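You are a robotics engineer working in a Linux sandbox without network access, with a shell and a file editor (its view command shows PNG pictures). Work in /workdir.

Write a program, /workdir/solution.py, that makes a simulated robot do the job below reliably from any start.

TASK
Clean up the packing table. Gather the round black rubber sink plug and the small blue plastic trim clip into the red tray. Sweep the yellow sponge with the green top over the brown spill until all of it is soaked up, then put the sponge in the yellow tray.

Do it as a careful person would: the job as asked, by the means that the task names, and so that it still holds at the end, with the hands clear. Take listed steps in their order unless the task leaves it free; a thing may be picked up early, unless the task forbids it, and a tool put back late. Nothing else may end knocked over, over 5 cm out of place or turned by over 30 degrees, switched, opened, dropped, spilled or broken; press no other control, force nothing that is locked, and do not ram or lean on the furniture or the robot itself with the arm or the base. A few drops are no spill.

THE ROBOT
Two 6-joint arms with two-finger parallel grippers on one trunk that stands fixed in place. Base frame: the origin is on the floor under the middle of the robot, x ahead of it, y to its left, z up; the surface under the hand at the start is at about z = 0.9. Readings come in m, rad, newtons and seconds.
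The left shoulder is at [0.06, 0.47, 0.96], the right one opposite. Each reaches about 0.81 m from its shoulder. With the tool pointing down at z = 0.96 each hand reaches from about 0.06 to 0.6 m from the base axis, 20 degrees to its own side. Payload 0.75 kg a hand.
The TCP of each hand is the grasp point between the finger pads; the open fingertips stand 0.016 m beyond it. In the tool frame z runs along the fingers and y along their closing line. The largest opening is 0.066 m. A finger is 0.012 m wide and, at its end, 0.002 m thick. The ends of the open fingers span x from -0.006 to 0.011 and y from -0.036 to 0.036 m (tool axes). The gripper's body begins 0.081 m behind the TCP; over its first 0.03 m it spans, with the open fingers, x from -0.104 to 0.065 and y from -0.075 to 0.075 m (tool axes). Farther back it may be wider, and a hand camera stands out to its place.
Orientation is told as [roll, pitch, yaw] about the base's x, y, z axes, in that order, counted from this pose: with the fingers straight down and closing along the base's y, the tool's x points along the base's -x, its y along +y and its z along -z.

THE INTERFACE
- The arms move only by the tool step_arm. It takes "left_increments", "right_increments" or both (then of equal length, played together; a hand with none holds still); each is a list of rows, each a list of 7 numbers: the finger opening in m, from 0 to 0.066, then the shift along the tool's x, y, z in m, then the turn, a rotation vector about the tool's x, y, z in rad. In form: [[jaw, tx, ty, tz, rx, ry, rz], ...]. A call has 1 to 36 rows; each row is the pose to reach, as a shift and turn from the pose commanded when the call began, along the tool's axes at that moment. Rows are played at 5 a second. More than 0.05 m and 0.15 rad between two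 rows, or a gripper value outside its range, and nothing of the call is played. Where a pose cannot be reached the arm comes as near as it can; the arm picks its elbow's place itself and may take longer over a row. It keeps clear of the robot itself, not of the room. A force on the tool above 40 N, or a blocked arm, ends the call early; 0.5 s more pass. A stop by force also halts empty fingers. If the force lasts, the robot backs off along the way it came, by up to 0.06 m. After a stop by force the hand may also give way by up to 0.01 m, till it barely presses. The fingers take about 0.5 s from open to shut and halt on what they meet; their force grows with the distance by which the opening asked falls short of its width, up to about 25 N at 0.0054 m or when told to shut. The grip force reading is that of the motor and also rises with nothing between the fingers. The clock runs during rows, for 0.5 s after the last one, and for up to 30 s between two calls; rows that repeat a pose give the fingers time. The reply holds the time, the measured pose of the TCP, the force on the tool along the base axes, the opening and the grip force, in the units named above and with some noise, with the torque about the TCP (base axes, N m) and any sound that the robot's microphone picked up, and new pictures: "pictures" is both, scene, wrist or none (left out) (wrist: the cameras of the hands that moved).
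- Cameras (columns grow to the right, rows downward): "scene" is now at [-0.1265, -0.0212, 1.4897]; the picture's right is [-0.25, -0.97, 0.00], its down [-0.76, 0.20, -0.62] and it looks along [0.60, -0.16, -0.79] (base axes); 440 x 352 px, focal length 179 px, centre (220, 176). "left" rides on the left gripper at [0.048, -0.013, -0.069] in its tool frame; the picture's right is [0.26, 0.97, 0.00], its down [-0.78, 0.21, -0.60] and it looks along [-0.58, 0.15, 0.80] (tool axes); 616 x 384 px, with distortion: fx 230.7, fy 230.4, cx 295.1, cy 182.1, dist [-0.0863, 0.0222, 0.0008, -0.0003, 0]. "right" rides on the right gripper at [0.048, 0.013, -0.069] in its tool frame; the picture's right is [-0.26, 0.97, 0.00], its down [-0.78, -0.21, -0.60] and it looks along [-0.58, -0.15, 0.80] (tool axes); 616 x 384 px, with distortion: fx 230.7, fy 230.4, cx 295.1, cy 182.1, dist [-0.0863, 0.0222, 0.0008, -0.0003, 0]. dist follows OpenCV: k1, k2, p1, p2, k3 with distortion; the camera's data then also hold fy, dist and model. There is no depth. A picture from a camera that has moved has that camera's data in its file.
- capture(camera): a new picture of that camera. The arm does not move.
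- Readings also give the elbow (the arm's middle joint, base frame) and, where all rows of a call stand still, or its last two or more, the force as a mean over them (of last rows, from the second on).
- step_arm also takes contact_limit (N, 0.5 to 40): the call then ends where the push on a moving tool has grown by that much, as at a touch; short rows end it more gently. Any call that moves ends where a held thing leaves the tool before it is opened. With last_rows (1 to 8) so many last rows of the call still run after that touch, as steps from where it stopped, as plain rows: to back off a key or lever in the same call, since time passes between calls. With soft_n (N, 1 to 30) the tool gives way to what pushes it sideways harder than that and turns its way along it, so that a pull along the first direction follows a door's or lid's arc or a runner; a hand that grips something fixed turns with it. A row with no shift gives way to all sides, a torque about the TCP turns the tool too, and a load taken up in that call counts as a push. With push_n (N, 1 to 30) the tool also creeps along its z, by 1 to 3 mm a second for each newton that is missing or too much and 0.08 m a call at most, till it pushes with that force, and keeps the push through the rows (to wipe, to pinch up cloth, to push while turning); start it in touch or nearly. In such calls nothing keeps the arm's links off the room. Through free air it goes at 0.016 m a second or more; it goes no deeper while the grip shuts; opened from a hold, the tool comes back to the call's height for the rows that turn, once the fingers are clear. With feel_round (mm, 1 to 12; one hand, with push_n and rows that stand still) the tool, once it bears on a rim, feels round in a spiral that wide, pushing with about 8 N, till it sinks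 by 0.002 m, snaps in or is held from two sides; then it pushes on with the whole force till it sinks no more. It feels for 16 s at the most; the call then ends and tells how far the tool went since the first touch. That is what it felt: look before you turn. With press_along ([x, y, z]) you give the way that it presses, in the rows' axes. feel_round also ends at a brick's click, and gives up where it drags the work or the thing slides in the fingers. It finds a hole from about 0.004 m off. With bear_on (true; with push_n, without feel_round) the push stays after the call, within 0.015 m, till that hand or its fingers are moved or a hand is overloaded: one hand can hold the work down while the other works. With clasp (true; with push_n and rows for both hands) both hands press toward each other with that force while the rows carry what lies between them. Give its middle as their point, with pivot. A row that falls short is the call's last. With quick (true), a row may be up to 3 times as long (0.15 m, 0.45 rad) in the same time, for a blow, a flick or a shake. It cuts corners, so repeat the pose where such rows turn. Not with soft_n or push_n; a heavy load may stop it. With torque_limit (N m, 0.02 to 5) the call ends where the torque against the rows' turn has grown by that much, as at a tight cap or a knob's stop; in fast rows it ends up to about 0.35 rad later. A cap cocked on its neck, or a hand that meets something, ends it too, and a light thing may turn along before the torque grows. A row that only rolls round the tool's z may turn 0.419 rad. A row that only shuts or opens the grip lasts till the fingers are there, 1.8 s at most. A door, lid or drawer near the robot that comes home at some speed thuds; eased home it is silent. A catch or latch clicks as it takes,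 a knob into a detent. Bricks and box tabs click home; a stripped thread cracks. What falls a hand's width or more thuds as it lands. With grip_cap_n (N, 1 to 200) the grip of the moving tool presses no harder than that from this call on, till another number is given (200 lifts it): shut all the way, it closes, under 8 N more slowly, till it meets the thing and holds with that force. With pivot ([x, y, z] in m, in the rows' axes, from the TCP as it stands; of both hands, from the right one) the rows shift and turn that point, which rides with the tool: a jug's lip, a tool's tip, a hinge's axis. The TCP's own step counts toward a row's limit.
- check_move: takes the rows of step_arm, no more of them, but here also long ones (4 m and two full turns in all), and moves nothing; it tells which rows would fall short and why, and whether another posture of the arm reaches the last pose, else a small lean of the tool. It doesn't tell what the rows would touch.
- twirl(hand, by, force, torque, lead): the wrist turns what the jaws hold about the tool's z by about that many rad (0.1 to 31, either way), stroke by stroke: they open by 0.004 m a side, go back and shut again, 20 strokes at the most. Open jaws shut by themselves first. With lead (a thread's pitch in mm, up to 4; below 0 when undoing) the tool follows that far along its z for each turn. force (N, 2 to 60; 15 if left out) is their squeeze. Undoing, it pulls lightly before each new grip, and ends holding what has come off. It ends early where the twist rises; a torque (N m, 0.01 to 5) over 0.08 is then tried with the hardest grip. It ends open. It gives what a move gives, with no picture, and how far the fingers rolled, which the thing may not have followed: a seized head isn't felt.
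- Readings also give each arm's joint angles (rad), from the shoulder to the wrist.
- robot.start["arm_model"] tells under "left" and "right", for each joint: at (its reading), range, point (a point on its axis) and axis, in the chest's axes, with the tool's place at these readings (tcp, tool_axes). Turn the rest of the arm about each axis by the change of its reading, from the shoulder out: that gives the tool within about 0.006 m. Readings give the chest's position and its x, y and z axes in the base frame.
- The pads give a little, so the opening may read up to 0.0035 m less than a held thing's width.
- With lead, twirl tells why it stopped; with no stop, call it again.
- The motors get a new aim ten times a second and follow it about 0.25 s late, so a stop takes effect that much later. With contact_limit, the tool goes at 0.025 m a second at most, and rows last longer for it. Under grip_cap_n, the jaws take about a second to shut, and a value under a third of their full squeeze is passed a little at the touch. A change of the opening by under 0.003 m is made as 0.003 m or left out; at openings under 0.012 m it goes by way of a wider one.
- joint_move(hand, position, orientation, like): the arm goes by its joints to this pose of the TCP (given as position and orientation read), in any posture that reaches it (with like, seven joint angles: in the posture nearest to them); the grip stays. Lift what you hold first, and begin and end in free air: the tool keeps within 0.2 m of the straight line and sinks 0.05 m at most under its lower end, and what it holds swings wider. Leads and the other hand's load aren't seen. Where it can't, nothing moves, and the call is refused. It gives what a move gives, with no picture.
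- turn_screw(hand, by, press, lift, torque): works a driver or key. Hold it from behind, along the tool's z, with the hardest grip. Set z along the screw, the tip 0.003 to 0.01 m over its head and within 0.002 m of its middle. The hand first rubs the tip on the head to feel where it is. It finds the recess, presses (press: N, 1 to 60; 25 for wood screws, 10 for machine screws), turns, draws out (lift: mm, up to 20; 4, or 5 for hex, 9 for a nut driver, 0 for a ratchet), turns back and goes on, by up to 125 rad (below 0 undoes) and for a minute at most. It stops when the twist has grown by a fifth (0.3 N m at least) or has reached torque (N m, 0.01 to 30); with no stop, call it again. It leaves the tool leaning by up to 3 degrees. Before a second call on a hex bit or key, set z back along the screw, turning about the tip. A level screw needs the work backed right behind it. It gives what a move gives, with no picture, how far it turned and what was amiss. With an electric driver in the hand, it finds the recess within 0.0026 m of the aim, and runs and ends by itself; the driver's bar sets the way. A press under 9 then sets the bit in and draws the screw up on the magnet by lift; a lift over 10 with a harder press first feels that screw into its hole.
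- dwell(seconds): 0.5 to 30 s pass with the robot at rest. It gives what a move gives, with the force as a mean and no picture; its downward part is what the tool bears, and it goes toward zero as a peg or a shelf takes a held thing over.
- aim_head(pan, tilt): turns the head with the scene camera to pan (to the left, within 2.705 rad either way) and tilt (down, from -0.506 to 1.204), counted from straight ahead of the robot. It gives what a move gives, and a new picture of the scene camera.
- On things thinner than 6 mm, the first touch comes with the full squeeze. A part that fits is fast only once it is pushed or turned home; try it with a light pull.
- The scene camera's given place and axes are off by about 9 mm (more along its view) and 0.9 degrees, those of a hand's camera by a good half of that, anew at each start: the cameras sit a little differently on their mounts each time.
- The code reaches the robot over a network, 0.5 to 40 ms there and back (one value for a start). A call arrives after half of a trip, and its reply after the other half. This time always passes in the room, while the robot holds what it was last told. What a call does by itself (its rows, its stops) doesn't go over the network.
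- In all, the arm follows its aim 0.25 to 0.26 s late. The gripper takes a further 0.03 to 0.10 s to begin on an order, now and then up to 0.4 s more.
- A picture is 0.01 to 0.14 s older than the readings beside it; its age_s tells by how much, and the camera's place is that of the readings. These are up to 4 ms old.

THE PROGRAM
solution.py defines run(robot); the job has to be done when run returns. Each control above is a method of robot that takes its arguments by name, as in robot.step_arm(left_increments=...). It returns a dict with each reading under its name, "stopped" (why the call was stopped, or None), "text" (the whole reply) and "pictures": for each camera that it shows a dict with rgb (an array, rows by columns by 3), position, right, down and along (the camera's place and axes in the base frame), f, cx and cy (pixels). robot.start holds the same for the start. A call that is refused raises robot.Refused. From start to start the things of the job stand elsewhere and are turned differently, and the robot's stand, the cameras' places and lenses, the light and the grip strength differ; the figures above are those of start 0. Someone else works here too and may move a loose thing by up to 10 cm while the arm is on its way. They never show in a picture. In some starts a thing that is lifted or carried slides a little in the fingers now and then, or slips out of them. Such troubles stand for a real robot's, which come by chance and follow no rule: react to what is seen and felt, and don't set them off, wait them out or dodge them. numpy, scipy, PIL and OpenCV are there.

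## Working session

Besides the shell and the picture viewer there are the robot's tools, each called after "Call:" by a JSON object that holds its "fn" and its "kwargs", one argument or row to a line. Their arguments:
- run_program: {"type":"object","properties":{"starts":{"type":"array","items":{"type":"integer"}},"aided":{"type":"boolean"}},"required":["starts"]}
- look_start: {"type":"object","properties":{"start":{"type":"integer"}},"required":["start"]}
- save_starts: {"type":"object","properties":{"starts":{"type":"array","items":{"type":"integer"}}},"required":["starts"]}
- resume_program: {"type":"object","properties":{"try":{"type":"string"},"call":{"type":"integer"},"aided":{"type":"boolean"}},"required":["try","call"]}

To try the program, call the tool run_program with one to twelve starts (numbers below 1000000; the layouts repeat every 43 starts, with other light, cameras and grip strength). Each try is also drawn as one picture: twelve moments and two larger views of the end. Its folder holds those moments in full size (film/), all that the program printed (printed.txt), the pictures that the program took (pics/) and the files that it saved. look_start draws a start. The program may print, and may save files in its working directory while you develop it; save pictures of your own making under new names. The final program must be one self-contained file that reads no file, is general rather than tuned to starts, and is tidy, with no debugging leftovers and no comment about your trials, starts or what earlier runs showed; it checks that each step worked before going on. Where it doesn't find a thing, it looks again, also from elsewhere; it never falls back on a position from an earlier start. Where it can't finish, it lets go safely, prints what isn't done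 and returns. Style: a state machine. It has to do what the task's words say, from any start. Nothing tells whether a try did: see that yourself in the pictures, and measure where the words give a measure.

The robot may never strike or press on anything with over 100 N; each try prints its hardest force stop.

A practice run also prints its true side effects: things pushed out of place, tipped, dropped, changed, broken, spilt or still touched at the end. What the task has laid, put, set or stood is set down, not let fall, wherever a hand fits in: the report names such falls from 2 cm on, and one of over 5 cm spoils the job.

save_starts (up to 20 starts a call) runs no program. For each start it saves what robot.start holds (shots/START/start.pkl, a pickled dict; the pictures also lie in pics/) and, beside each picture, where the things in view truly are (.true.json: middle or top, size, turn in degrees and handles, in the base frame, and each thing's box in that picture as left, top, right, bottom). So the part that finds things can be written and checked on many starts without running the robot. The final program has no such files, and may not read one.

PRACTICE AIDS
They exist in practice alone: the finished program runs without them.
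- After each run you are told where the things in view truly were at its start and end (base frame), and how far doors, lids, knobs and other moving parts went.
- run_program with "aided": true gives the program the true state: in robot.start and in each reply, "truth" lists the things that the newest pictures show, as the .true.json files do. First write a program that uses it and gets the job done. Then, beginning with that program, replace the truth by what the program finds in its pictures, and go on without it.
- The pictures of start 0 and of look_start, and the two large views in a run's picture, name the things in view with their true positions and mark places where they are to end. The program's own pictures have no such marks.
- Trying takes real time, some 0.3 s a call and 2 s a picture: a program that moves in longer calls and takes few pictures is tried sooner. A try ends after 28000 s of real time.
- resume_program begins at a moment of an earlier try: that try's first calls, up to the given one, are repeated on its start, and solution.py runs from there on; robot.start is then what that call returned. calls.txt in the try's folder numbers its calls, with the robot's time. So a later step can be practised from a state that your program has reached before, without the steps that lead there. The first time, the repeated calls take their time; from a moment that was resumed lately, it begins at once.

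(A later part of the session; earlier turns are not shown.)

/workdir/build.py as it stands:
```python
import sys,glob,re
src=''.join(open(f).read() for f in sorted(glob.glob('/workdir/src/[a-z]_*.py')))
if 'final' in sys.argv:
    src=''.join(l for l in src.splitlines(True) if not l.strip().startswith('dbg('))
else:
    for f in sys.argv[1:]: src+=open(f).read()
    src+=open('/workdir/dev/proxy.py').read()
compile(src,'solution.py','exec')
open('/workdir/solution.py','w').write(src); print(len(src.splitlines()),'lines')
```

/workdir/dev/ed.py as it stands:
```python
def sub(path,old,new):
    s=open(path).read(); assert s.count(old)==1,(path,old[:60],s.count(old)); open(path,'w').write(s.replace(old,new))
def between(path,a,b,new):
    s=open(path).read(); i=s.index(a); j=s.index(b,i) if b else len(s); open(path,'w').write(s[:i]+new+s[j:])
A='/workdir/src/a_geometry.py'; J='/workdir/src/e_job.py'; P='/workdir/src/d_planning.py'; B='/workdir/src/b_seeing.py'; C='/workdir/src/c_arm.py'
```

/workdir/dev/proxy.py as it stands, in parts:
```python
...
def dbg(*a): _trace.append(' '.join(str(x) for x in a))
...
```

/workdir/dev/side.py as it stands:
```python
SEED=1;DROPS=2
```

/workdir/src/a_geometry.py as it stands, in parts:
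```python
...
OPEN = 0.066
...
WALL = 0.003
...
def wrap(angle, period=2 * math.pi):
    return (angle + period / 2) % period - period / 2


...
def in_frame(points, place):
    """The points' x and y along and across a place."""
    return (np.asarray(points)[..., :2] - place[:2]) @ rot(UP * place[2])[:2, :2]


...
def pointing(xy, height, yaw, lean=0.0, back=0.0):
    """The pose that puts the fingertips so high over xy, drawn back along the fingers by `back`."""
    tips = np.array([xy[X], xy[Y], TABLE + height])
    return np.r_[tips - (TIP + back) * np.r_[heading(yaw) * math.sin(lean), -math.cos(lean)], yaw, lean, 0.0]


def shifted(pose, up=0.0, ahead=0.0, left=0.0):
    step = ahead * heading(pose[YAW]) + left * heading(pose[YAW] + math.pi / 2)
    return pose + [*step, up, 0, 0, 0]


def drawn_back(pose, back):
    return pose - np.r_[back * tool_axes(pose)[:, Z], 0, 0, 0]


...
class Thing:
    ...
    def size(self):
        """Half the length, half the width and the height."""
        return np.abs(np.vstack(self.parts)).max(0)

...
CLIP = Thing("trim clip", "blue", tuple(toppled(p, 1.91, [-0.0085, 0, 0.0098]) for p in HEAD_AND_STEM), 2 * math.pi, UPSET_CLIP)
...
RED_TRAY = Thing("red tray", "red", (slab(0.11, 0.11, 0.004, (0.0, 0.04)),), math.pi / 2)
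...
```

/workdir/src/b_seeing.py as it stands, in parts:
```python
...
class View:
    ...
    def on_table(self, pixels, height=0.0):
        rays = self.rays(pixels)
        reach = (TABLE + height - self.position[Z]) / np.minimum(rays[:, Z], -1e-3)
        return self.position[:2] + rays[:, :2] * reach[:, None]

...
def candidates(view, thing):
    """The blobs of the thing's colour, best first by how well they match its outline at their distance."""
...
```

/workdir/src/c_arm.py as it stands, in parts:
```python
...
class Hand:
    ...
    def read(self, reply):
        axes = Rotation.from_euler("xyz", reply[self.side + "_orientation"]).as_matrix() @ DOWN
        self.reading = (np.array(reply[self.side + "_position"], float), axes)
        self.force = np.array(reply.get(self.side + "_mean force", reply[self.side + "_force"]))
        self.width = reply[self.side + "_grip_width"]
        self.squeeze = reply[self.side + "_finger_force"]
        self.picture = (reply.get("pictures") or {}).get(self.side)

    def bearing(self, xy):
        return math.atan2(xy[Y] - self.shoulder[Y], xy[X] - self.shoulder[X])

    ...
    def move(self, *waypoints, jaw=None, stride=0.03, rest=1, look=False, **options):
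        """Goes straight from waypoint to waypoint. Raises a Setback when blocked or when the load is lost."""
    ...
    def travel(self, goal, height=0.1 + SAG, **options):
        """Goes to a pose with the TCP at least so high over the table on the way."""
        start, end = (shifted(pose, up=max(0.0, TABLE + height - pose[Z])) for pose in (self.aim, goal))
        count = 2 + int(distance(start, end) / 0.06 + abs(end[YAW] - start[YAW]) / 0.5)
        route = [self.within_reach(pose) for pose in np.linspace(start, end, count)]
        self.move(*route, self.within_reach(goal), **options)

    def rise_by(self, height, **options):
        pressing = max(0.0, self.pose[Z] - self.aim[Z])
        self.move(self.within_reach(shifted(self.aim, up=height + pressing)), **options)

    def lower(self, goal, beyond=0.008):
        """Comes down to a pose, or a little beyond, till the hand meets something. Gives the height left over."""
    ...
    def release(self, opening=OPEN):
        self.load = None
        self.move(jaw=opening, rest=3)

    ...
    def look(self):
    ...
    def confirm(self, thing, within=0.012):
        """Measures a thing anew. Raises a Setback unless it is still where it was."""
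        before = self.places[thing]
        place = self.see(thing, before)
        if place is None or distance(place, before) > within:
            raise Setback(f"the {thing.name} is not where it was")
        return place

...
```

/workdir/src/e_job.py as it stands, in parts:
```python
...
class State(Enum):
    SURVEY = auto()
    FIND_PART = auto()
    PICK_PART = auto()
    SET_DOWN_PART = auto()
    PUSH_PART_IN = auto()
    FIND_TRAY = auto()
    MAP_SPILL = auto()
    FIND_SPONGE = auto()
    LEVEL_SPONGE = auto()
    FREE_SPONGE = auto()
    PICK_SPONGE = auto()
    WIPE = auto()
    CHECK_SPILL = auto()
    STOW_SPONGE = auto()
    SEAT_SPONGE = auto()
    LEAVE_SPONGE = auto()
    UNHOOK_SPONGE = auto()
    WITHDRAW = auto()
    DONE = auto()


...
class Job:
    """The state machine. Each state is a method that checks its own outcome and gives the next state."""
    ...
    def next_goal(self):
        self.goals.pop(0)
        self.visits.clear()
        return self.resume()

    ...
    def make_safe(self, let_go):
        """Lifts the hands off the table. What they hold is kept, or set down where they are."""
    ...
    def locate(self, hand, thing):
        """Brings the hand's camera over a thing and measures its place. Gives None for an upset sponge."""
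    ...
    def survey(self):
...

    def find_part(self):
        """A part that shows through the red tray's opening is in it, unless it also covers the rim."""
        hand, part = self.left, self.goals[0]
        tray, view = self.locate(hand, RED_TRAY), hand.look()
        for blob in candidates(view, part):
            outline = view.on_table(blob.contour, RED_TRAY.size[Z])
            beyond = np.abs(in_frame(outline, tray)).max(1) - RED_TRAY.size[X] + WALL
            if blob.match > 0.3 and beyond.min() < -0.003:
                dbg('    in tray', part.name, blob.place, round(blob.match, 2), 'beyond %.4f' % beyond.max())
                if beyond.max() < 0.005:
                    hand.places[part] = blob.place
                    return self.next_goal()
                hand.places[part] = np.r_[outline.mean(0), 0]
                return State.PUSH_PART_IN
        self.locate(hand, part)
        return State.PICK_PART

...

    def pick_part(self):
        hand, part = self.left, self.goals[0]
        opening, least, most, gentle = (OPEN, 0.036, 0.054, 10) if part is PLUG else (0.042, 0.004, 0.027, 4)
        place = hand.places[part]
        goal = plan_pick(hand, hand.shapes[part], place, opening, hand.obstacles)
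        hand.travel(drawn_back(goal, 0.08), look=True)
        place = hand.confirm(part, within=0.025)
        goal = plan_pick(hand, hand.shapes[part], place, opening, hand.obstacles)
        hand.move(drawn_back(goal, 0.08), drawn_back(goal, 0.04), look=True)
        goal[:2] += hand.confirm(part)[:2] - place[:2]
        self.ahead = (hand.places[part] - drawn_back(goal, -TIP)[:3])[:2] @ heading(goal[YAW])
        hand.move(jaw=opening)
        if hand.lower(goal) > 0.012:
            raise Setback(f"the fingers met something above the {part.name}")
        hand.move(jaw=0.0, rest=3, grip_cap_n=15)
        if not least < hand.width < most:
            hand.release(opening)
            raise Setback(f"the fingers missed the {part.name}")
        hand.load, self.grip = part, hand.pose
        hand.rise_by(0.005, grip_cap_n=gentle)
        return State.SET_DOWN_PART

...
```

```bash
cd /workdir && cat > tmp/clipst.py <<'E'
import glob,re,os
for d in sorted(glob.glob('/workdir/runs/0[2-9]*_start*')):
    if not os.path.exists(d+'/trace.txt'): continue
    t=open(d+'/trace.txt').read()
    for seg in t.split('STATE PICK_PART')[1:]:
        pick=seg.split('STATE')[0]
        if 'trim clip' not in pick or 'grip_cap_n' not in pick: continue
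        m=re.findall(r"o=\[([^\]]*)\].*w=([\d.]+) ff=([\d.]+).*grip_cap_n': (\d+)",pick)
        s=re.findall(r'see trim clip (UPSET)? *\[([^\]]*)\]',pick)[-1]
        o=[float(x) for x in m[0][0].split(',')]; yaw=float(s[1].split()[2])
        nxt=seg.split('STATE')[1] if 'STATE' in seg else ''
        rel=((o[2]-yaw)*57.3+180)%360-180
        ws=[float(x) for x in re.findall(r'w=([\d.]+) ff',nxt)]
        print(d[14:],s[0],'lean %.2f rel %4.0f'%(-o[1],rel),'w',m[0][1],'->',ws[:6:2],'cap',[x[3] for x in m],'SLIP' if 'slipped' in nxt else 'MISS' if 'missed' in pick else '')
E
python3 tmp/clipst.py | tail -75
```

```text
029_start0  lean 0.00 rel    0 w 0.0173 -> [0.0177, 0.0177, 0.0177] cap ['15', '4'] 
029_start12  lean 0.01 rel  180 w 0.0207 -> [0.021, 0.021, 0.0207] cap ['15', '4'] 
029_start14  lean -0.04 rel -179 w 0.0204 -> [0.0208, 0.0208, 0.0208] cap ['15', '4'] 
029_start15  lean -0.02 rel    1 w 0.0195 -> [0.0198, 0.0198, 0.0198] cap ['15', '4'] 
029_start16  lean -0.03 rel  180 w 0.0209 -> [0.0211, 0.0211, 0.0211] cap ['15', '4'] 
029_start17  lean 0.01 rel    0 w 0.0206 -> [0.0213, 0.0213, 0.0213] cap ['15', '4'] 
030_start14  lean -0.05 rel  180 w 0.0211 -> [0.0215, 0.0215, 0.0215] cap ['15', '4'] 
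030_start18  lean 0.42 rel -157 w 0.0199 -> [0.0204, 0.0204, 0.0204] cap ['15', '4'] 
030_start19  lean 0.01 rel -180 w 0.0189 -> [0.0192, 0.018, 0.018] cap ['15', '4'] 
030_start2  lean 0.02 rel  180 w 0.0198 -> [0.02, 0.02, 0.02] cap ['15', '4'] 
030_start3  lean -0.04 rel -179 w 0.0205 -> [0.0205, 0.0205, 0.0205] cap ['15', '4'] 
030_start4  lean -0.09 rel  179 w 0.0198 -> [0.02, 0.02, 0.02] cap ['15', '4'] 
030_start5  lean 0.13 rel    0 w 0.0205 -> [0.0208, 0.0208, 0.0208] cap ['15', '4'] 
030_start9  lean -0.02 rel    0 w 0.0209 -> [0.0212, 0.0212, 0.0212] cap ['15', '4'] 
031_start43  lean 0.01 rel    0 w 0.0203 -> [0.0208, 0.0, 0.006] cap ['15', '4'] SLIP
031_start43  lean 0.00 rel    1 w 0.0192 -> [0.0198, 0.0198, 0.0198] cap ['15', '4'] 
031_start44  lean 0.01 rel  179 w 0.02 -> [0.0205, 0.0, 0.066] cap ['15', '4'] SLIP
031_start44  lean 0.52 rel  -14 w 0.0163 -> [0.0167, 0.0167, 0.0167] cap ['15', '4'] 
031_start45  lean 0.01 rel -180 w 0.019 -> [0.0192, 0.0007, 0.066] cap ['15', '4'] SLIP
031_start46  lean -0.03 rel -180 w 0.0207 -> [0.0211, 0.0, 0.0657] cap ['15', '4'] SLIP
031_start46  lean -0.03 rel -180 w 0.0207 -> [0.0207, 0.0207, 0.0207] cap ['15', '4'] 
031_start47  lean -0.07 rel -180 w 0.0201 -> [0.0204, 0.0, 0.066] cap ['15', '4'] SLIP
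031_start47  lean -0.04 rel    0 w 0.0198 -> [0.0201, 0.0201, 0.0201] cap ['15', '4'] 
031_start48  lean 0.12 rel   -1 w 0.0192 -> [0.0195, 0.0, 0.066] cap ['15', '4'] SLIP
031_start48  lean 0.02 rel  180 w 0.0198 -> [0.0201, 0.0201, 0.0201] cap ['15', '4'] 
037_start43  lean 0.01 rel    0 w 0.0205 -> [0.0208, 0.0, 0.006] cap ['15', '4'] SLIP
037_start43  lean -0.01 rel    0 w 0.0192 -> [0.0195, 0.0, 0.006] cap ['15', '4'] SLIP
037_start44  lean 0.01 rel  180 w 0.0207 -> [0.0209, 0.0, 0.066] cap ['15', '4'] SLIP
037_start44  lean 0.33 rel -179 w 0.0209 -> [0.0211, 0.0211, 0.0211] cap ['15', '4'] 
037_start48  lean 0.12 rel   -0 w 0.0186 -> [0.0189, 0.0, 0.066] cap ['15', '4'] SLIP
037_start48  lean 0.02 rel  180 w 0.0201 -> [0.0205, 0.0205, 0.0205] cap ['15', '4'] 
037_start49  lean 0.01 rel  -90 w 0.0222 -> [0.0227, 0.0, 0.066] cap ['15', '4'] SLIP
037_start50  lean 0.01 rel    0 w 0.0198 -> [0.0199, 0.0, 0.0655] cap ['15', '4'] SLIP
037_start50  lean 0.53 rel    1 w 0.0186 -> [0.0188, 0.0188, 0.0188] cap ['15', '4'] 
037_start51  lean -0.02 rel    0 w 0.0198 -> [0.02, 0.0, 0.0059] cap ['15', '4'] SLIP
037_start51  lean 0.32 rel  -91 w 0.0229 -> [0.0231, 0.0231, 0.0231] cap ['15', '4'] 
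041_start101  lean 0.07 rel    0 w 0.0205 -> [0.0209, 0.0209, 0.0209] cap ['15', '4'] 
041_start86  lean -0.01 rel    1 w 0.0205 -> [0.0208, 0.0208, 0.0208] cap ['15', '4'] 
041_start87  lean -0.02 rel  179 w 0.0211 -> [0.0213, 0.0213, 0.0213] cap ['15', '4'] 
041_start90  lean -0.07 rel -180 w 0.02 -> [0.0205, 0.0205, 0.0205] cap ['15', '4'] 
041_start93  lean -0.01 rel    1 w 0.0202 -> [0.0205, 0.0205, 0.0205] cap ['15', '4'] 
041_start95  lean -0.02 rel    0 w 0.0203 -> [0.0208, 0.0208, 0.0205] cap ['15', '4'] 
043_start20  lean 0.01 rel  180 w 0.0213 -> [0.0216, 0.0216, 0.0216] cap ['15', '4'] 
043_start21  lean -0.02 rel    0 w 0.0201 -> [0.0204, 0.0204, 0.0204] cap ['15', '4'] 
043_start22  lean 0.02 rel -179 w 0.0209 -> [0.0213, 0.0213, 0.0213] cap ['15', '4'] 
043_start23  lean 0.03 rel -179 w 0.02 -> [0.0202, 0.0202, 0.0202] cap ['15', '4'] 
043_start24  lean 0.04 rel -179 w 0.0204 -> [0.0207, 0.02, 0.02] cap ['15', '4'] 
043_start25  lean 0.09 rel -180 w 0.0204 -> [0.021, 0.021, 0.021] cap ['15', '4'] 
047_start44  lean 0.01 rel -180 w 0.0207 -> [0.0209, 0.0209, 0.0209] cap ['15', '4'] 
047_start44  lean 0.80 rel -166 w 0.0207 -> [0.0211, 0.0211, 0.0211] cap ['15', '4'] 
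047_start45  lean 0.01 rel -180 w 0.0194 -> [0.0197, 0.0197, 0.0197] cap ['15', '4'] 
047_start50  lean 0.01 rel    0 w 0.0207 -> [0.0211, 0.0213, 0.0213] cap ['15', '4'] 
047_start50 UPSET lean 0.67 rel  -18 w 0.0182 -> [0.0186, 0.0186, 0.0186] cap ['15', '4'] 
047_start52  lean -0.02 rel   91 w 0.023 -> [0.0232, 0.0232, 0.0088] cap ['15', '4'] SLIP
047_start52  lean 0.91 rel  165 w 0.013 -> [0.0, 0.006] cap ['15', '4'] SLIP
047_start52  lean 0.74 rel  111 w 0.0177 -> [0.0, 0.006] cap ['15', '4'] SLIP
047_start52  lean 0.70 rel  110 w 0.0163 -> [0.0, 0.0, 0.066] cap ['15', '4'] SLIP
047_start59  lean -0.02 rel -180 w 0.02 -> [0.0205, 0.0205, 0.0205] cap ['15', '4'] 
```

```bash
cd /workdir && python3 - <<'E'
exec(open('/workdir/dev/ed.py').read())
between(J,'''    def find_part(self):''','''    def pick_part(self):''','''    def find_part(self):
        """A part that shows through the red tray's opening, and does not cover the rim, is in the tray."""
        hand, part = self.left, self.goals[0]
        tray, view = self.locate(hand, RED_TRAY), hand.look()
        for blob in candidates(view, part):
            outline = view.on_table(blob.contour, RED_TRAY.size[Z])
            beyond = np.abs(in_frame(outline, tray)).max() - RED_TRAY.size[X] + WALL
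            dbg('    in tray?', part.name, blob.place, round(blob.match, 2), 'beyond %.4f' % beyond)
            if blob.match > 0.3 and beyond < 0.005:
                hand.places[part] = blob.place
                return self.next_goal()
        self.locate(hand, part)
        return State.PICK_PART

''')
sub(J,"    PUSH_PART_IN = auto()\n","")
E
cat > dev/exp20.py <<'E'

def run(robot):
    job=Job(robot); job.survey(); h=job.left
    rng=np.random.default_rng(int(robot.start['left_position'][0]*1e4)+SEED)
    job.locate(h,RED_TRAY); out=[]
    for k in range(5):
        try:
            place=job.locate(h,CLIP); b=h.bearing(place)
            if h.shapes[CLIP] is not CLIP: out.append('upset'); break
            q=[1,3][int(abs(wrap(place[2]+3*math.pi/2-b))<abs(wrap(place[2]+math.pi/2-b)))]
            goal=pointing(place,0,b+wrap(place[2]+q*math.pi/2-b),0.0)
            h.travel(drawn_back(goal,0.04),look=True); goal[:2]+=h.confirm(CLIP,0.03)[:2]-place[:2]
            h.move(jaw=0.042); h.lower(goal); h.move(jaw=0.0,rest=3,grip_cap_n=15); w=h.width; h.load=CLIP; g=h.pose
            h.rise_by(0.005,grip_cap_n=4); h.move(shifted(g,up=0.035))
            for j in range(2):
                h.move(g+[0.0,0.0,0.035,0.6,0.4,0]); h.move(g+[0.0,0.0,0.03,-0.5,0,0])
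            h.move(shifted(g,up=0.015)); out.append('%.4f>%.4f'%(w,h.width)); h.lower(g); h.release(0.03); h.rise_by(0.06); h.move(jaw=OPEN)
        except Setback as e:
            out.append('%.4f %s'%(w,str(e)[-25:])); job.grip=g; job.make_safe(False)
    print(out)
E
python3 build.py dev/side.py dev/exp20.py
```

```text
1455 lines
```

Call:
{"fn": "run_program", "kwargs": {
  "starts": [44,46,52,53,56],
  "aided": true
}}

```text
start 44: the program crashed; ended at 27 s after 8 calls; force stops 0; side effects: none; picture: runs/048_start44/film.png
truly, at the start (base frame, m): trim clip middle [0.465, 0.32, 0.909], turned -179.0 degrees; parts tray middle [0.539, 0.078, 0.92], turned 39.0 degrees; sink plug middle [0.496, 0.253, 0.91], turned -90.0 degrees; sponge middle [0.421, -0.244, 0.916]; parts tray middle [0.622, -0.154, 0.915], turned -99.0 degrees; brake pad box middle [0.43, -0.4, 0.937], turned -86.0 degrees
truly, at the end (base frame, m): trim clip middle [0.521, 0.325, 0.909], turned 176.0 degrees; parts tray middle [0.539, 0.078, 0.92], turned 39.0 degrees; sink plug middle [0.496, 0.253, 0.91], turned -90.0 degrees; sponge middle [0.421, -0.244, 0.916]; parts tray middle [0.622, -0.154, 0.915], turned -99.0 degrees; fuel filter box middle [0.43, -0.58, 0.97], turned -98.0 degrees; brake pad box middle [0.43, -0.4, 0.937], turned -86.0 degrees; marker pen middle [0.851, 0.214, 0.909], turned 55.0 degrees; oil filter box middle [0.497, 0.288, 0.532], turned -90.0 degrees; parts tray middle [0.42, -0.8, 0.93], turned -90.0 degrees; oil filter box middle [0.497, 0.186, 0.532], turned -92.0 degrees
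Traceback (most recent call last):
  File "solution.py", line 1420, in run
    h.travel(drawn_back(goal,0.04),look=True); goal[:2]+=h.confirm(CLIP,0.03)[:2]-place[:2]
                                                         ~~~~~~~~~^^^^^^^^^^^
  File "solution.py", line 704, in confirm
    raise Setback(f"the {thing.name} is not where it was")
<run_path>.Setback: the trim clip is not where it was

During handling of the above exception, another exception occurred:

Traceback (most recent call last):
  File "solution.py", line 1454, in run
    try: _main(p)
         ~~~~~^^^
  File "solution.py", line 1427, in run
    out.append('%.4f %s'%(w,str(e)[-25:])); job.grip=g; job.make_safe(False)
                          ^
UnboundLocalError: cannot access local variable 'w' where it is not associated with a value

start 46: the program ran to its end; ended at 210 s after 123 calls; force stops 0; side effects: none; picture: runs/048_start46/film.png
truly, at the start (base frame, m): trim clip middle [0.403, 0.346, 0.909], turned 179.0 degrees; parts tray middle [0.426, 0.131, 0.92], turned -27.0 degrees; sink plug middle [0.665, 0.199, 0.91], turned -20.0 degrees; sponge middle [0.319, -0.189, 0.916]; parts tray middle [0.617, -0.133, 0.915], turned -152.0 degrees; brake pad box middle [0.38, -0.4, 0.937], turned -86.0 degrees
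truly, at the end (base frame, m): trim clip middle [0.407, 0.33, 0.909], turned -154.0 degrees; parts tray middle [0.426, 0.131, 0.92], turned -27.0 degrees; sink plug middle [0.665, 0.199, 0.91], turned -20.0 degrees; sponge middle [0.319, -0.189, 0.916]; parts tray middle [0.617, -0.133, 0.915], turned -152.0 degrees; fuel filter box middle [0.38, -0.58, 0.97], turned -98.0 degrees; brake pad box middle [0.38, -0.4, 0.937], turned -86.0 degrees; marker pen middle [0.801, 0.214, 0.909], turned 55.0 degrees; parts tray middle [0.37, -0.8, 0.93], turned -90.0 degrees; oil filter box middle [0.447, 0.288, 0.532], turned -90.0 degrees
['0.0230 lipped out of the fingers', '0.0224>0.0230', '0.0224>0.0230', '0.0230>0.0234', '0.0230>0.0234']

start 52: the program ran to its end; ended at 218 s after 134 calls; force stops 0; side effects: none; picture: runs/048_start52/film.png
truly, at the start (base frame, m): trim clip middle [0.403, 0.127, 0.909], turned -127.0 degrees; parts tray middle [0.508, 0.049, 0.92], turned -53.0 degrees; sink plug middle [0.615, 0.261, 0.91], turned -48.0 degrees; sponge middle [0.496, -0.244, 0.916]; parts tray middle [0.637, -0.189, 0.915], turned 48.0 degrees; brake pad box middle [0.48, -0.45, 0.937], turned -86.0 degrees
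truly, at the end (base frame, m): trim clip middle [0.426, 0.162, 0.909], turned -117.0 degrees; parts tray middle [0.426, 0.033, 0.92], turned -54.0 degrees; sink plug middle [0.615, 0.261, 0.91], turned -48.0 degrees; sponge middle [0.496, -0.244, 0.916]; parts tray middle [0.637, -0.189, 0.915], turned 48.0 degrees; brake pad box middle [0.48, -0.45, 0.937], turned -86.0 degrees; fuel filter box middle [0.48, -0.63, 0.97], turned -98.0 degrees; oil filter box middle [0.547, 0.136, 0.532], turned -92.0 degrees
['0.0225>0.0217', '0.0225>0.0230', '0.0230>0.0232', '0.0230>0.0232', '0.0230>0.0232']

start 53: the program ran to its end; ended at 188 s after 107 calls; force stops 0; side effects: none; picture: runs/048_start53/film.png
truly, at the start (base frame, m): trim clip middle [0.369, 0.324, 0.909], turned -165.0 degrees; parts tray middle [0.449, 0.218, 0.92], turned 36.0 degrees; sink plug middle [0.631, 0.24, 0.91], turned -68.0 degrees; sponge middle [0.409, -0.198, 0.916]; parts tray middle [0.568, -0.135, 0.915], turned -38.0 degrees; brake pad box middle [0.43, -0.35, 0.937], turned -86.0 degrees
truly, at the end (base frame, m): trim clip middle [0.333, 0.32, 0.908], turned 143.0 degrees; parts tray middle [0.449, 0.218, 0.92], turned 36.0 degrees; sink plug middle [0.631, 0.24, 0.91], turned -68.0 degrees; sponge middle [0.409, -0.198, 0.916]; parts tray middle [0.568, -0.135, 0.915], turned -38.0 degrees; fuel filter box middle [0.43, -0.53, 0.97], turned -98.0 degrees; brake pad box middle [0.43, -0.35, 0.937], turned -86.0 degrees; parts tray middle [0.42, -0.75, 0.93], turned -90.0 degrees
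['0.0230 lipped out of the fingers', '0.0220>0.0225', '0.0227 lipped out of the fingers', '0.0225 lipped out of the fingers', '0.0222>0.0227']

start 56: the program ran to its end; ended at 99 s after 55 calls; force stops 1, the hardest at 40 N; side effects: none; picture: runs/048_start56/film.png
truly, at the start (base frame, m): trim clip middle [0.262, 0.181, 0.909], turned -55.0 degrees; parts tray middle [0.382, 0.145, 0.92], turned 92.0 degrees; sink plug middle [0.51, 0.198, 0.91], turned -119.0 degrees; sponge middle [0.424, -0.292, 0.916]; parts tray middle [0.666, -0.196, 0.915], turned -8.0 degrees; brake pad box middle [0.38, -0.45, 0.937], turned -86.0 degrees
truly, at the end (base frame, m): trim clip middle [0.266, 0.189, 0.909], turned 39.0 degrees; parts tray middle [0.382, 0.145, 0.92], turned 92.0 degrees; sink plug middle [0.51, 0.198, 0.91], turned -119.0 degrees; sponge middle [0.424, -0.292, 0.916]; parts tray middle [0.666, -0.196, 0.915], turned -8.0 degrees; brake pad box middle [0.38, -0.45, 0.937], turned -86.0 degrees; fuel filter box middle [0.38, -0.63, 0.97], turned -98.0 degrees
['0.0229 lipped out of the fingers', '0.0229 lipped out of the fingers', '0.0226 lipped out of the fingers', 'upset']
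```

```bash
cd /workdir; ls; wc -l src/*; cat src/a_geometry.py src/b_seeing.py
```

```text
build.py
dev
geo.py
mont.py
pics
runs
shots
solution.py
src
start0
tmp
tr.sh
  165 src/a_geometry.py
  298 src/b_seeing.py
  260 src/c_arm.py
  204 src/d_planning.py
  480 src/e_job.py
 1407 total
"""Clean up the packing table.

A state machine gathers the sink plug and the trim clip into the red tray, wipes up the spill with the sponge
and lays the sponge in the yellow tray. Things are found by fitting their outlines to the pictures.

A pose is [x, y, z, yaw, lean, roll] of the TCP; a place is [x, y, yaw] of a thing on the table.
"""
import itertools
import math
import re
from collections import Counter
from dataclasses import dataclass
from enum import Enum, auto

import cv2
import numpy as np
from scipy.ndimage import map_coordinates
from scipy.optimize import least_squares
from scipy.spatial.transform import Rotation

TABLE = 0.9
OPEN = 0.066
PUSHING = 0.035
TIP = 0.016
WALL = 0.003
SAG = 0.03
SPONGE_CARRY = 0.07 + SAG
STAIN_GRID = 0.002
GRIP_HEIGHT = 0.012
GREEN_FROM = 0.026
SPONGE_SQUEEZE = 0.046
LEAST_SLACK, AMPLE_SLACK = 0.008, 0.035
MOST_LEAN = 1.0
CALIBRATIONS = 5
COARSE = (0.04, 0.04, 0.005)
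FINE = (0.015, 0.015, 0.003)
UP = np.array([0.0, 0.0, 1.0])
DOWN = np.diag([-1.0, 1.0, -1.0])
X, Y, Z, YAW, LEAN, ROLL = range(6)


# ---------------------------------------------------------------- geometry

def rot(vector):
    return cv2.Rodrigues(np.asarray(vector, float))[0]


def wrap(angle, period=2 * math.pi):
    return (angle + period / 2) % period - period / 2


def placed(points, place):
    return points @ rot(UP * place[2]).T + [place[X], place[Y], TABLE]


def heading(angle):
    return np.array([math.cos(angle), math.sin(angle)])


def distance(a, b):
    return math.hypot(a[X] - b[X], a[Y] - b[Y])


def in_frame(points, place):
    """The points' x and y along and across a place."""
    return (np.asarray(points)[..., :2] - place[:2]) @ rot(UP * place[2])[:2, :2]


def tool_axes(pose):
    angles = np.asarray(pose)[..., [ROLL, LEAN, YAW]] * [1, -1, 1]
    return Rotation.from_euler("xyz", angles).as_matrix() @ DOWN


def pointing(xy, height, yaw, lean=0.0, back=0.0):
    """The pose that puts the fingertips so high over xy, drawn back along the fingers by `back`."""
    tips = np.array([xy[X], xy[Y], TABLE + height])
    return np.r_[tips - (TIP + back) * np.r_[heading(yaw) * math.sin(lean), -math.cos(lean)], yaw, lean, 0.0]


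def shifted(pose, up=0.0, ahead=0.0, left=0.0):
    step = ahead * heading(pose[YAW]) + left * heading(pose[YAW] + math.pi / 2)
    return pose + [*step, up, 0, 0, 0]


def drawn_back(pose, back):
    return pose - np.r_[back * tool_axes(pose)[:, Z], 0, 0, 0]


def hull(points):
    return points[cv2.convexHull(points.astype(np.float32), returnPoints=False)[:, 0]]


def outside(points, polygon):
    """How far each point lies outside a convex polygon; negative inside."""
    edge = np.roll(polygon, -1, 0) - polygon
    normal = np.c_[edge[:, 1], -edge[:, 0]] / (np.linalg.norm(edge, axis=1)[:, None] + 1e-12)
    return (points @ normal.T - (polygon * normal).sum(1)).max(1)


def overlap(a, b):
    a, b = (1000 * a).astype(np.float32), (1000 * b).astype(np.float32)
    common = cv2.intersectConvexConvex(a, b)[0]
    return common / max(cv2.contourArea(a) + cv2.contourArea(b) - common, 1e-6)


def centroid(polygon):
    m = cv2.moments((1000 * polygon).astype(np.float32))
    return np.array([m["m10"], m["m01"]]) / (1000 * m["m00"]) if m["m00"] else polygon.mean(0)


# ---------------------------------------------------------------- the things

def slab(length, width, radius, heights):
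    arc = np.linspace(0, math.pi / 2, 5)
    corner = np.c_[length / 2 - radius * (1 - np.cos(arc)), width / 2 - radius * (1 - np.sin(arc))]
    ring = np.vstack([corner * signs for signs in ((1, 1), (-1, 1), (-1, -1), (1, -1))])
    return np.vstack([np.c_[ring, np.full(len(ring), z)] for z in heights])


def rings(*sections):
    arc = np.linspace(0, 2 * math.pi, 24, endpoint=False)
    return np.vstack([np.c_[r * np.cos(arc), r * np.sin(arc), np.full(24, z)] for r, z in sections])


def toppled(points, angle, shift):
    return points @ rot([0, angle, 0]).T + shift


@dataclass(frozen=True, eq=False)
class Thing:
    """A thing's convex parts that show its colour, the turn after which it looks the same, and its shape when upset."""
    name: str
    colour: str
    parts: tuple
    period: float
    upset: "Thing" = None

    @property
    def size(self):
        """Half the length, half the width and the height."""
        return np.abs(np.vstack(self.parts)).max(0)

    def placed(self, place):
        return [placed(part, place) for part in self.parts]

    def gap(self, points, place, hollow=False):
        """How far points are from the thing, or from its walls where they are to go inside it."""
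        aside = (np.abs(in_frame(points, place)) - self.size[:2]).max(-1)
        return np.maximum(-aside - WALL if hollow else aside, points[..., Z] - TABLE - self.size[Z])

    def holds(self, place, other):
        return bool((np.abs(in_frame(other, place)) < self.size[:2] - WALL).all())


DISC = rings((0.021, 0.0), (0.0235, 0.009), (0.0235, 0.011))
HEAD_AND_STEM = rings((0.0097, 0.0), (0.0097, 0.002)), rings((0.004, 0.002), (0.0043, 0.0175), (0.001, 0.021))
UPSET_PLUG = Thing("sink plug", "dark", (toppled(DISC, 2.57, [-0.004, 0, 0.0215]),), 2 * math.pi)
UPSET_CLIP = Thing("trim clip", "blue", HEAD_AND_STEM, 0.0)
PLUG = Thing("sink plug", "dark", (DISC,), 0.0, UPSET_PLUG)
CLIP = Thing("trim clip", "blue", tuple(toppled(p, 1.91, [-0.0085, 0, 0.0098]) for p in HEAD_AND_STEM), 2 * math.pi, UPSET_CLIP)
SPONGE = Thing("sponge", "green", (slab(0.095, 0.065, 0.008, (GREEN_FROM, 0.032)),), math.pi)
RED_TRAY = Thing("red tray", "red", (slab(0.11, 0.11, 0.004, (0.0, 0.04)),), math.pi / 2)
YELLOW_TRAY = Thing("yellow tray", "yellow", (slab(0.12, 0.12, 0.004, (0.0, 0.03)),), math.pi / 2)
CARTON = Thing("brake pad box", "red", (slab(0.16, 0.09, 0.001, (0.0, 0.075)),), math.pi)
CARTON_END = Thing("end of the brake pad box", "red", (slab(0.002, 0.09, 0.0005, (0.0, 0.075)),), math.pi)


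# ---------------------------------------------------------------- seeing

def thicker_than(pixels, mask):
    return cv2.morphologyEx(mask.astype(np.uint8), cv2.MORPH_OPEN, np.ones((pixels, pixels))) > 0


class View:
    """One picture, scaled so that the table is white, with its camera."""

    def __init__(self, picture):
        self.position = np.array(picture["position"], float)
        self.pivot = self.position
        self.axes = np.column_stack([picture["right"], picture["down"], picture["along"]])
        self.f = picture["f"]
        self.lens = np.array([[self.f, 0, picture["cx"]], [0, picture.get("fy", self.f), picture["cy"]], [0, 0, 1]])
        self.dist = np.array(picture.get("dist", np.zeros(5)), float)
        rgb = np.asarray(picture["rgb"], np.float32)
        sample = rgb[::4, ::4].reshape(-1, 3)
        pale = sample[sample.min(1) >= 0.65 * sample.max(1)]
        white = np.median(pale[pale.max(1) >= np.percentile(pale.max(1), 70)], 0)
        self.image = cv2.GaussianBlur(rgb, (0, 0), 0.6) / np.maximum(white, 1)
        self.clipped = rgb >= 250
        self.fingers = np.zeros(rgb.shape[:2], bool)

    def mask(self, colour):
        r, g, b = cv2.split(self.image)
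        high = self.image.max(2)
        if colour == "red":
            found = thicker_than(3, (r - np.maximum(g, b) > 0.25 * r) & (r > 0.2) & (g - b < 0.3 * (r - b)))
        elif colour == "green":
            found = (g - np.maximum(r, b) > 0.02 + 0.05 * g) & (g > 0.12)
        elif colour == "yellow":
            found = (np.minimum(r, g) - b > 0.3 * high) & (high > 0.35) & (g > 0.7 * r) & (g < 1.15 * r)
        elif colour == "foam":
            found = (np.minimum(r, g) - b > 0.1 * high) & (high > 0.35) & (g > 0.8 * r) & (g < 1.15 * r)
        elif colour == "blue":
            found = (b - r > 0.07 + 0.1 * b) & (b > 1.08 * g)
        elif self.position[Z] > TABLE + 0.4:
            found = (high < 0.55) & (high - self.image.min(2) < 0.13)
        else:  # From near by, shadows show and have to be told from black.
            found = thicker_than(5, (high < 0.45) & (high - self.image.min(2) < 0.13))
        return found & ~self.fingers

    def flat(self, pixels):
        """Pixels as points on the ideal picture plane at distance 1."""
        pixels = np.asarray(pixels, float).reshape(-1, 1, 2)
        return cv2.undistortPointsIter(pixels, self.lens, self.dist, None, None, (3, 20, 1e-7))[:, 0]

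    def rays(self, pixels):
        flat = self.flat(pixels)
        return np.c_[flat, np.ones(len(flat))] @ self.axes.T

    def on_table(self, pixels, height=0.0):
        rays = self.rays(pixels)
        reach = (TABLE + height - self.position[Z]) / np.minimum(rays[:, Z], -1e-3)
        return self.position[:2] + rays[:, :2] * reach[:, None]

    def project(self, points, error=(0.0, 0.0, 0.0)):
        """Points on the ideal picture plane, given the camera's error: tilt about x, tilt about y, height."""
        tilt = rot([error[X], error[Y], 0])
        position = self.pivot + tilt @ (self.position - self.pivot) + UP * error[Z]
        seen = (points - position) @ (tilt @ self.axes)
        return seen[:, :2] / np.maximum(seen[:, 2:], 1e-3)

    def silhouette(self, points, error=(0.0, 0.0, 0.0)):
        return hull(self.project(points, error))

    def sample(self, layer, flat, missing=0.0):
        """What a layer of the picture holds at points of the ideal picture plane."""
        rays = np.c_[np.clip(flat, -3, 3), np.ones(len(flat))]
        pixels = cv2.projectPoints(rays, np.zeros(3), np.zeros(3), self.lens, self.dist)[0][:, 0]
        return map_coordinates(layer.astype(np.float32), pixels.T[::-1], order=1, cval=missing)

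    def blobs(self, colour):
        contours, links = cv2.findContours(self.mask(colour).astype(np.uint8), cv2.RETR_CCOMP, cv2.CHAIN_APPROX_NONE)
        return [c[:, 0] for k, c in enumerate(contours) if links[0, k, 3] < 0 and len(c) >= 4]

    def edge(self, contour, convex):
        """A blob's outline to a fraction of a pixel, without the stretches where something hides it."""
        tangent = (np.roll(contour, -2, 0) - np.roll(contour, 2, 0)).astype(float)
        normal = np.c_[-tangent[:, 1], tangent[:, 0]] / (np.linalg.norm(tangent, axis=1)[:, None] + 1e-9)
        across = contour[:, None] + np.linspace(-3, 4, 15)[None, :, None] * normal[:, None]
        where = [across[..., 1], across[..., 0]]
        colour = np.stack([map_coordinates(c, where, order=1, mode="nearest") for c in cv2.split(self.image)], -1)
        inner, outer = colour[:, :2].mean(1), colour[:, -2:].mean(1)
        step = inner - outer
        share = np.einsum("ijk,ik->ij", colour - outer[:, None], step) / ((step ** 2).sum(1)[:, None] + 1e-9)
        points = contour + normal * (np.clip(share, 0, 1).sum(1) * 0.5 - 3.25)[:, None]
        good = (outer.max(1) > 0.4) & (np.abs(step).max(1) > 0.15)
        good &= map_coordinates(self.fingers.astype(float), where, order=0, cval=1.0).max(1) == 0
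        if convex:
            border = cv2.convexHull(contour)
            good &= np.array([cv2.pointPolygonTest(border, (float(u), float(v)), True) < 2 for u, v in contour])
        return points[good]


@dataclass
class Blob:
    place: np.ndarray
    match: float
    contour: np.ndarray


@dataclass
class Fit:
    shape: Thing
    place: np.ndarray
    error: np.ndarray
    misfit: float


def in_work_area(xy):
    return 0.15 < xy[X] < 0.80 and abs(xy[Y]) < 0.6


def candidates(view, thing):
    """The blobs of the thing's colour, best first by how well they match its outline at their distance."""
    middle = np.vstack(thing.parts)[:, Z].mean()
    found = []
    for contour in view.blobs(thing.colour):
        border = hull((contour[:, None] + [[-0.5, 0], [0.5, 0], [0, -0.5], [0, 0.5]]).reshape(-1, 2))
        xy = view.on_table(centroid(border), middle)[0]
        shape = view.flat(border)
        extent = np.ptp(shape, axis=0).max() / np.ptp(view.project(np.vstack(thing.placed([*xy, 0]))), axis=0).max()
        if not (in_work_area(xy) and 0.25 < extent < 3):
            continue
        filled = (cv2.contourArea(contour) + len(contour) / 2) / cv2.contourArea(border.astype(np.float32))
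        best = Blob(np.r_[xy, 0], 0.0, contour)
        for yaw in np.arange(0, max(thing.period, 0.1), math.pi / 18):
            model = view.silhouette(np.vstack(thing.placed([*xy, yaw])))
            match = min(1.0, filled / 0.7) * overlap(shape, model + centroid(shape) - centroid(model))
            if match > best.match:
                best = Blob(np.r_[xy, yaw], match, contour)
        found.append(best)
    return sorted(found, key=lambda blob: -blob.match)


def fit_outline(view, thing, points, start, doubt):
    """Fits the thing's place, and the camera's error within its doubt, to points of an outline."""
    def misfit(x):
        return view.f * np.min([outside(points, view.silhouette(part, x[3:])) for part in thing.placed(x)], 0)

    def cost(x):
        off = misfit(x)
        robust = np.sign(off) * np.sqrt(2 * np.log1p(off ** 2 / 2))
        return np.r_[robust * math.sqrt(min(1.0, 30 / len(points))) / 0.6, x[3:] / doubt, x[2] - start[2]]

    scale = [0.002, 0.002, 0.05, 0.01, 0.01, 0.002]
    x = least_squares(cost, np.r_[start, 0, 0, 0], x_scale=scale, max_nfev=40).x
    return Fit(thing, x[:3], x[3:], float(np.percentile(np.abs(misfit(x)), 65)))


def inner_points(view, thing, place, error=(0.0, 0.0, 0.0)):
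    shapes = [view.silhouette(part, error) for part in thing.placed(place)]
    low, high = np.vstack(shapes).min(0), np.vstack(shapes).max(0)
    grid = low + (high - low) * np.mgrid[0:1:30j, 0:1:30j].reshape(2, -1).T
    return grid[np.min([outside(grid, shape) for shape in shapes], 0) <= 0]


def support(view, thing, fit):
    """The shares of a fitted thing's silhouette that show its colour, and that show something else."""
    points = inner_points(view, thing, fit.place, fit.error)
    if len(points) == 0:
        return 0.0, 1.0
    coloured = view.mask(thing.colour)
    legible = coloured | ~view.clipped[..., :2].all(2)
    other = legible & ~coloured & ~view.fingers & (view.image.max(2) > 0.4)
    total = max(view.sample(legible, points).sum(), 0.5 * len(points))
    return view.sample(coloured, points).sum() / total, view.sample(other, points).sum() / total


def measure(view, thing, doubt, near=None, within=0.16):
    """The best fit of the thing in a picture, or None where nothing there bears it out."""
    blobs = [b for b in candidates(view, thing) if b.match > 0.12 and (near is None or distance(b.place, near) < within)]
    for blob in blobs[:3]:
        points = view.edge(blob.contour, len(thing.parts) == 1)
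        if len(points) < 12:
            continue
        turns = np.arange(0, max(thing.period, 0.1), min(thing.period, math.pi) / 3 or 1.0)
        starts = [blob.place + [0, 0, turn] for turn in turns] + ([] if near is None else [np.array(near)])
        fit = min((fit_outline(view, thing, view.flat(points), start, doubt) for start in starts), key=lambda f: f.misfit)
        shown, belied = support(view, thing, fit)
        dbg('    fit', thing.name, fit.place, 'err', np.degrees(fit.error[:2]).round(1), round(fit.error[2], 4), 'match %.2f misfit %.2f shown %.2f belied %.2f' % (blob.match, fit.misfit, shown, belied))
        allowed = 0.7 + 0.0005 * view.f / np.linalg.norm(view.position - [*fit.place[:2], TABLE])
        if fit.misfit < allowed and shown > 0.35 and belied < 0.4 and (np.abs(fit.error) < 4 * np.array(doubt) + 0.01).all():
            return fit
    return thing.upset and measure(view, thing.upset, doubt, near, within)


def refine_carton(view, place):
    """The carton's place by its red end and bands, where the picture shows enough of them."""
    points = inner_points(view, CARTON, place)
    for contour in sorted(view.blobs("red"), key=len, reverse=True)[:3]:
        edge = view.edge(contour, convex=True)
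        if len(edge) > 100 and (outside(points, hull(view.flat(contour))) < 0).mean() > 0.1:
            fit = fit_outline(view, CARTON, view.flat(edge), place, (0.003, 0.003, 0.001))
            dbg('    carton', place, fit.place, round(fit.misfit, 2))
            if fit.misfit < 1.0 and distance(fit.place, place) < 0.05:
                return fit.place
    return place


def stains(view, centre, radius, level, places):
    """The brown patches of table round a centre, each as its table points and the area that has the spill's full colour."""
    steps = np.arange(-radius, radius, STAIN_GRID)
    grid = np.stack(np.meshgrid(steps, steps, indexing="ij"), -1).reshape(-1, 2) + centre[:2]
    flat = view.project(np.c_[grid, np.full(len(grid), TABLE)])
    strong = (view.image.min(2) < 0.45 * view.image.max(2)) | (view.image.max(2) < 0.55) | view.mask("red")
    bare = view.sample(cv2.dilate(strong.astype(np.uint8), np.ones((5, 5))), flat, missing=1.0) < 0.5
    for thing in {YELLOW_TRAY, SPONGE} & set(places):
        box = slab(*(2 * thing.size[:2] + 0.025), 0.01, (0.0, thing.size[Z]))
        bare &= outside(flat, view.silhouette(placed(box, places[thing]))) > 0
    if not bare.any():
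        return []
    r, g, b = (view.sample(layer, flat) for layer in cv2.split(view.image))
    tint = (r - b) / np.maximum(r, 0.1) - 0.4 * (1 - r)  # A shadow is brown too, but only as far as it is dark.
    tint -= max(np.median(tint[bare]), 0.0)
    hue = (g - b) / np.maximum(r - b, 0.01)
    hue = np.where(view.sample(view.clipped[..., 0], flat) > 0.5, np.minimum(hue, 0.8), hue)  # Overexposed, it is yellow.
    found = bare & (tint > level) & (hue > 0.45) & (hue < 0.9)
    full = (tint > 0.23) & (hue < 0.82)
    count, labels = cv2.connectedComponents(found.reshape(len(steps), -1).astype(np.uint8))
    patches = [np.flatnonzero(labels == k) for k in range(1, count)]
    return [(grid[patch], full[patch].sum() * STAIN_GRID ** 2) for patch in patches if len(patch) >= 4]


def find_spill(view, centre, radius, places):
    """The spill nearest to a centre as table points, or None. A glint may split it into several patches."""
    patches = [(points, full) for points, full in stains(view, centre, radius, 0.16, places)
               if full > 0.00004 and np.ptp(points, axis=0).max() < 0.16]
    large = [points.mean(0) for points, full in patches if full > 0.001]
    main = min(large, key=lambda middle: distance(middle, centre), default=None)
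    if main is None or distance(main, centre) > radius:
        return None
    return np.vstack([points for points, _ in patches if distance(points.mean(0), main) < 0.06])


def remains_of(view, spill, places):
    """What is still brown where the spill was, as table points."""
    border = hull(spill)
    patches = [points for points, full in stains(view, spill.mean(0), 0.1, 0.1, places)
               if outside(points, border).min() < (0.04 if full > 0.00004 else 0.005)]
    return np.vstack([np.empty((0, 2)), *patches])


@dataclass
class Lie:
    """How the sponge lies: the middle of its top, and the top's normal."""
    top: np.ndarray
    normal: np.ndarray

    def level(self, tilt):
        return self.normal[Z] > math.cos(tilt) and self.top[Z] < TABLE + SPONGE.size[Z] + 0.018

    def lifted_from(self, resting):
        raised = self.top[Z] - resting.top[Z]
        return raised > 0.008 or (raised > 0.001 and np.linalg.norm(self.normal - resting.normal) > 0.09)


def sponge_lie(view, near):
    """The lie of the sponge near a place, however it leans, or None."""
    view.pivot = np.r_[near[:2], TABLE + SPONGE.size[Z]]
    fit = measure(view, SPONGE, (0.2, 0.2, 0.015), near)
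    if fit is None:
        return None
    tilt = rot([fit.error[X], fit.error[Y], 0])
    lie = Lie(view.pivot + tilt.T @ [*(fit.place[:2] - near[:2]), -fit.error[Z]], tilt.T @ UP)
    dbg('    lie', lie.top, lie.normal[:2], 'tilt %.1f' % math.degrees(math.acos(lie.normal[Z])))
    return lie


def rough_lie(view, near):
    """The lie of a steeply leaning or standing sponge near a place, by matching its pad and its foam, or None."""
    best, lie = 0.55, None
    for (length, width), tilt in itertools.product(((0.065, 0.095), (0.095, 0.065)), (0.0, 0.45, 0.75, math.pi / 2)):
        height = length / 2 * math.sin(tilt) + SPONGE.size[Z] * math.cos(tilt)
        grid = np.c_[near[:2] + 0.002 * np.mgrid[-90:91, -90:91].reshape(2, -1).T, np.full(181 ** 2, TABLE + height)]
        green = view.sample(view.mask("green"), view.project(grid)) > 0.5
        if green.sum() < 50:
            continue
        grid = grid[np.abs(grid - np.median(grid[green], 0)).max(1) < 0.08]
        grid = grid[view.sample(view.fingers, view.project(grid), missing=1.0) < 0.5]
        flat = view.project(grid)
        green, yellow = (view.sample(view.mask(colour), flat) > 0.5 for colour in ("green", "foam"))
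        layers = [slab(length, width, 0.008, np.array(z) - SPONGE.size[Z]) for z in ((GREEN_FROM, SPONGE.size[Z]), (0, GREEN_FROM))]
        for yaw in np.arange(0, 2 * math.pi, math.pi / 36) if green.any() else ():
            turn, top = rot(UP * yaw) @ rot([0, tilt, 0]), grid[green].mean(0)
            for _ in range(3):
                pad, foam = (outside(flat, view.silhouette(layer @ turn.T + top)) < 0 for layer in layers)
                pad, foam = (pad, foam & ~pad) if turn[:, Z] @ (view.position - top) > 0 else (pad & ~foam, foam)
                top = top + grid[green].mean(0) - grid[pad].mean(0) if pad.any() else top
            match = ((pad & green).sum() + (foam & yellow).sum() / 2) / ((pad | green).sum() + foam.sum() / 2)
            if match > best:
                best, lie = match, Lie(top, turn[:, Z])
    dbg('    rough', lie, round(best, 2))
    return lie
```

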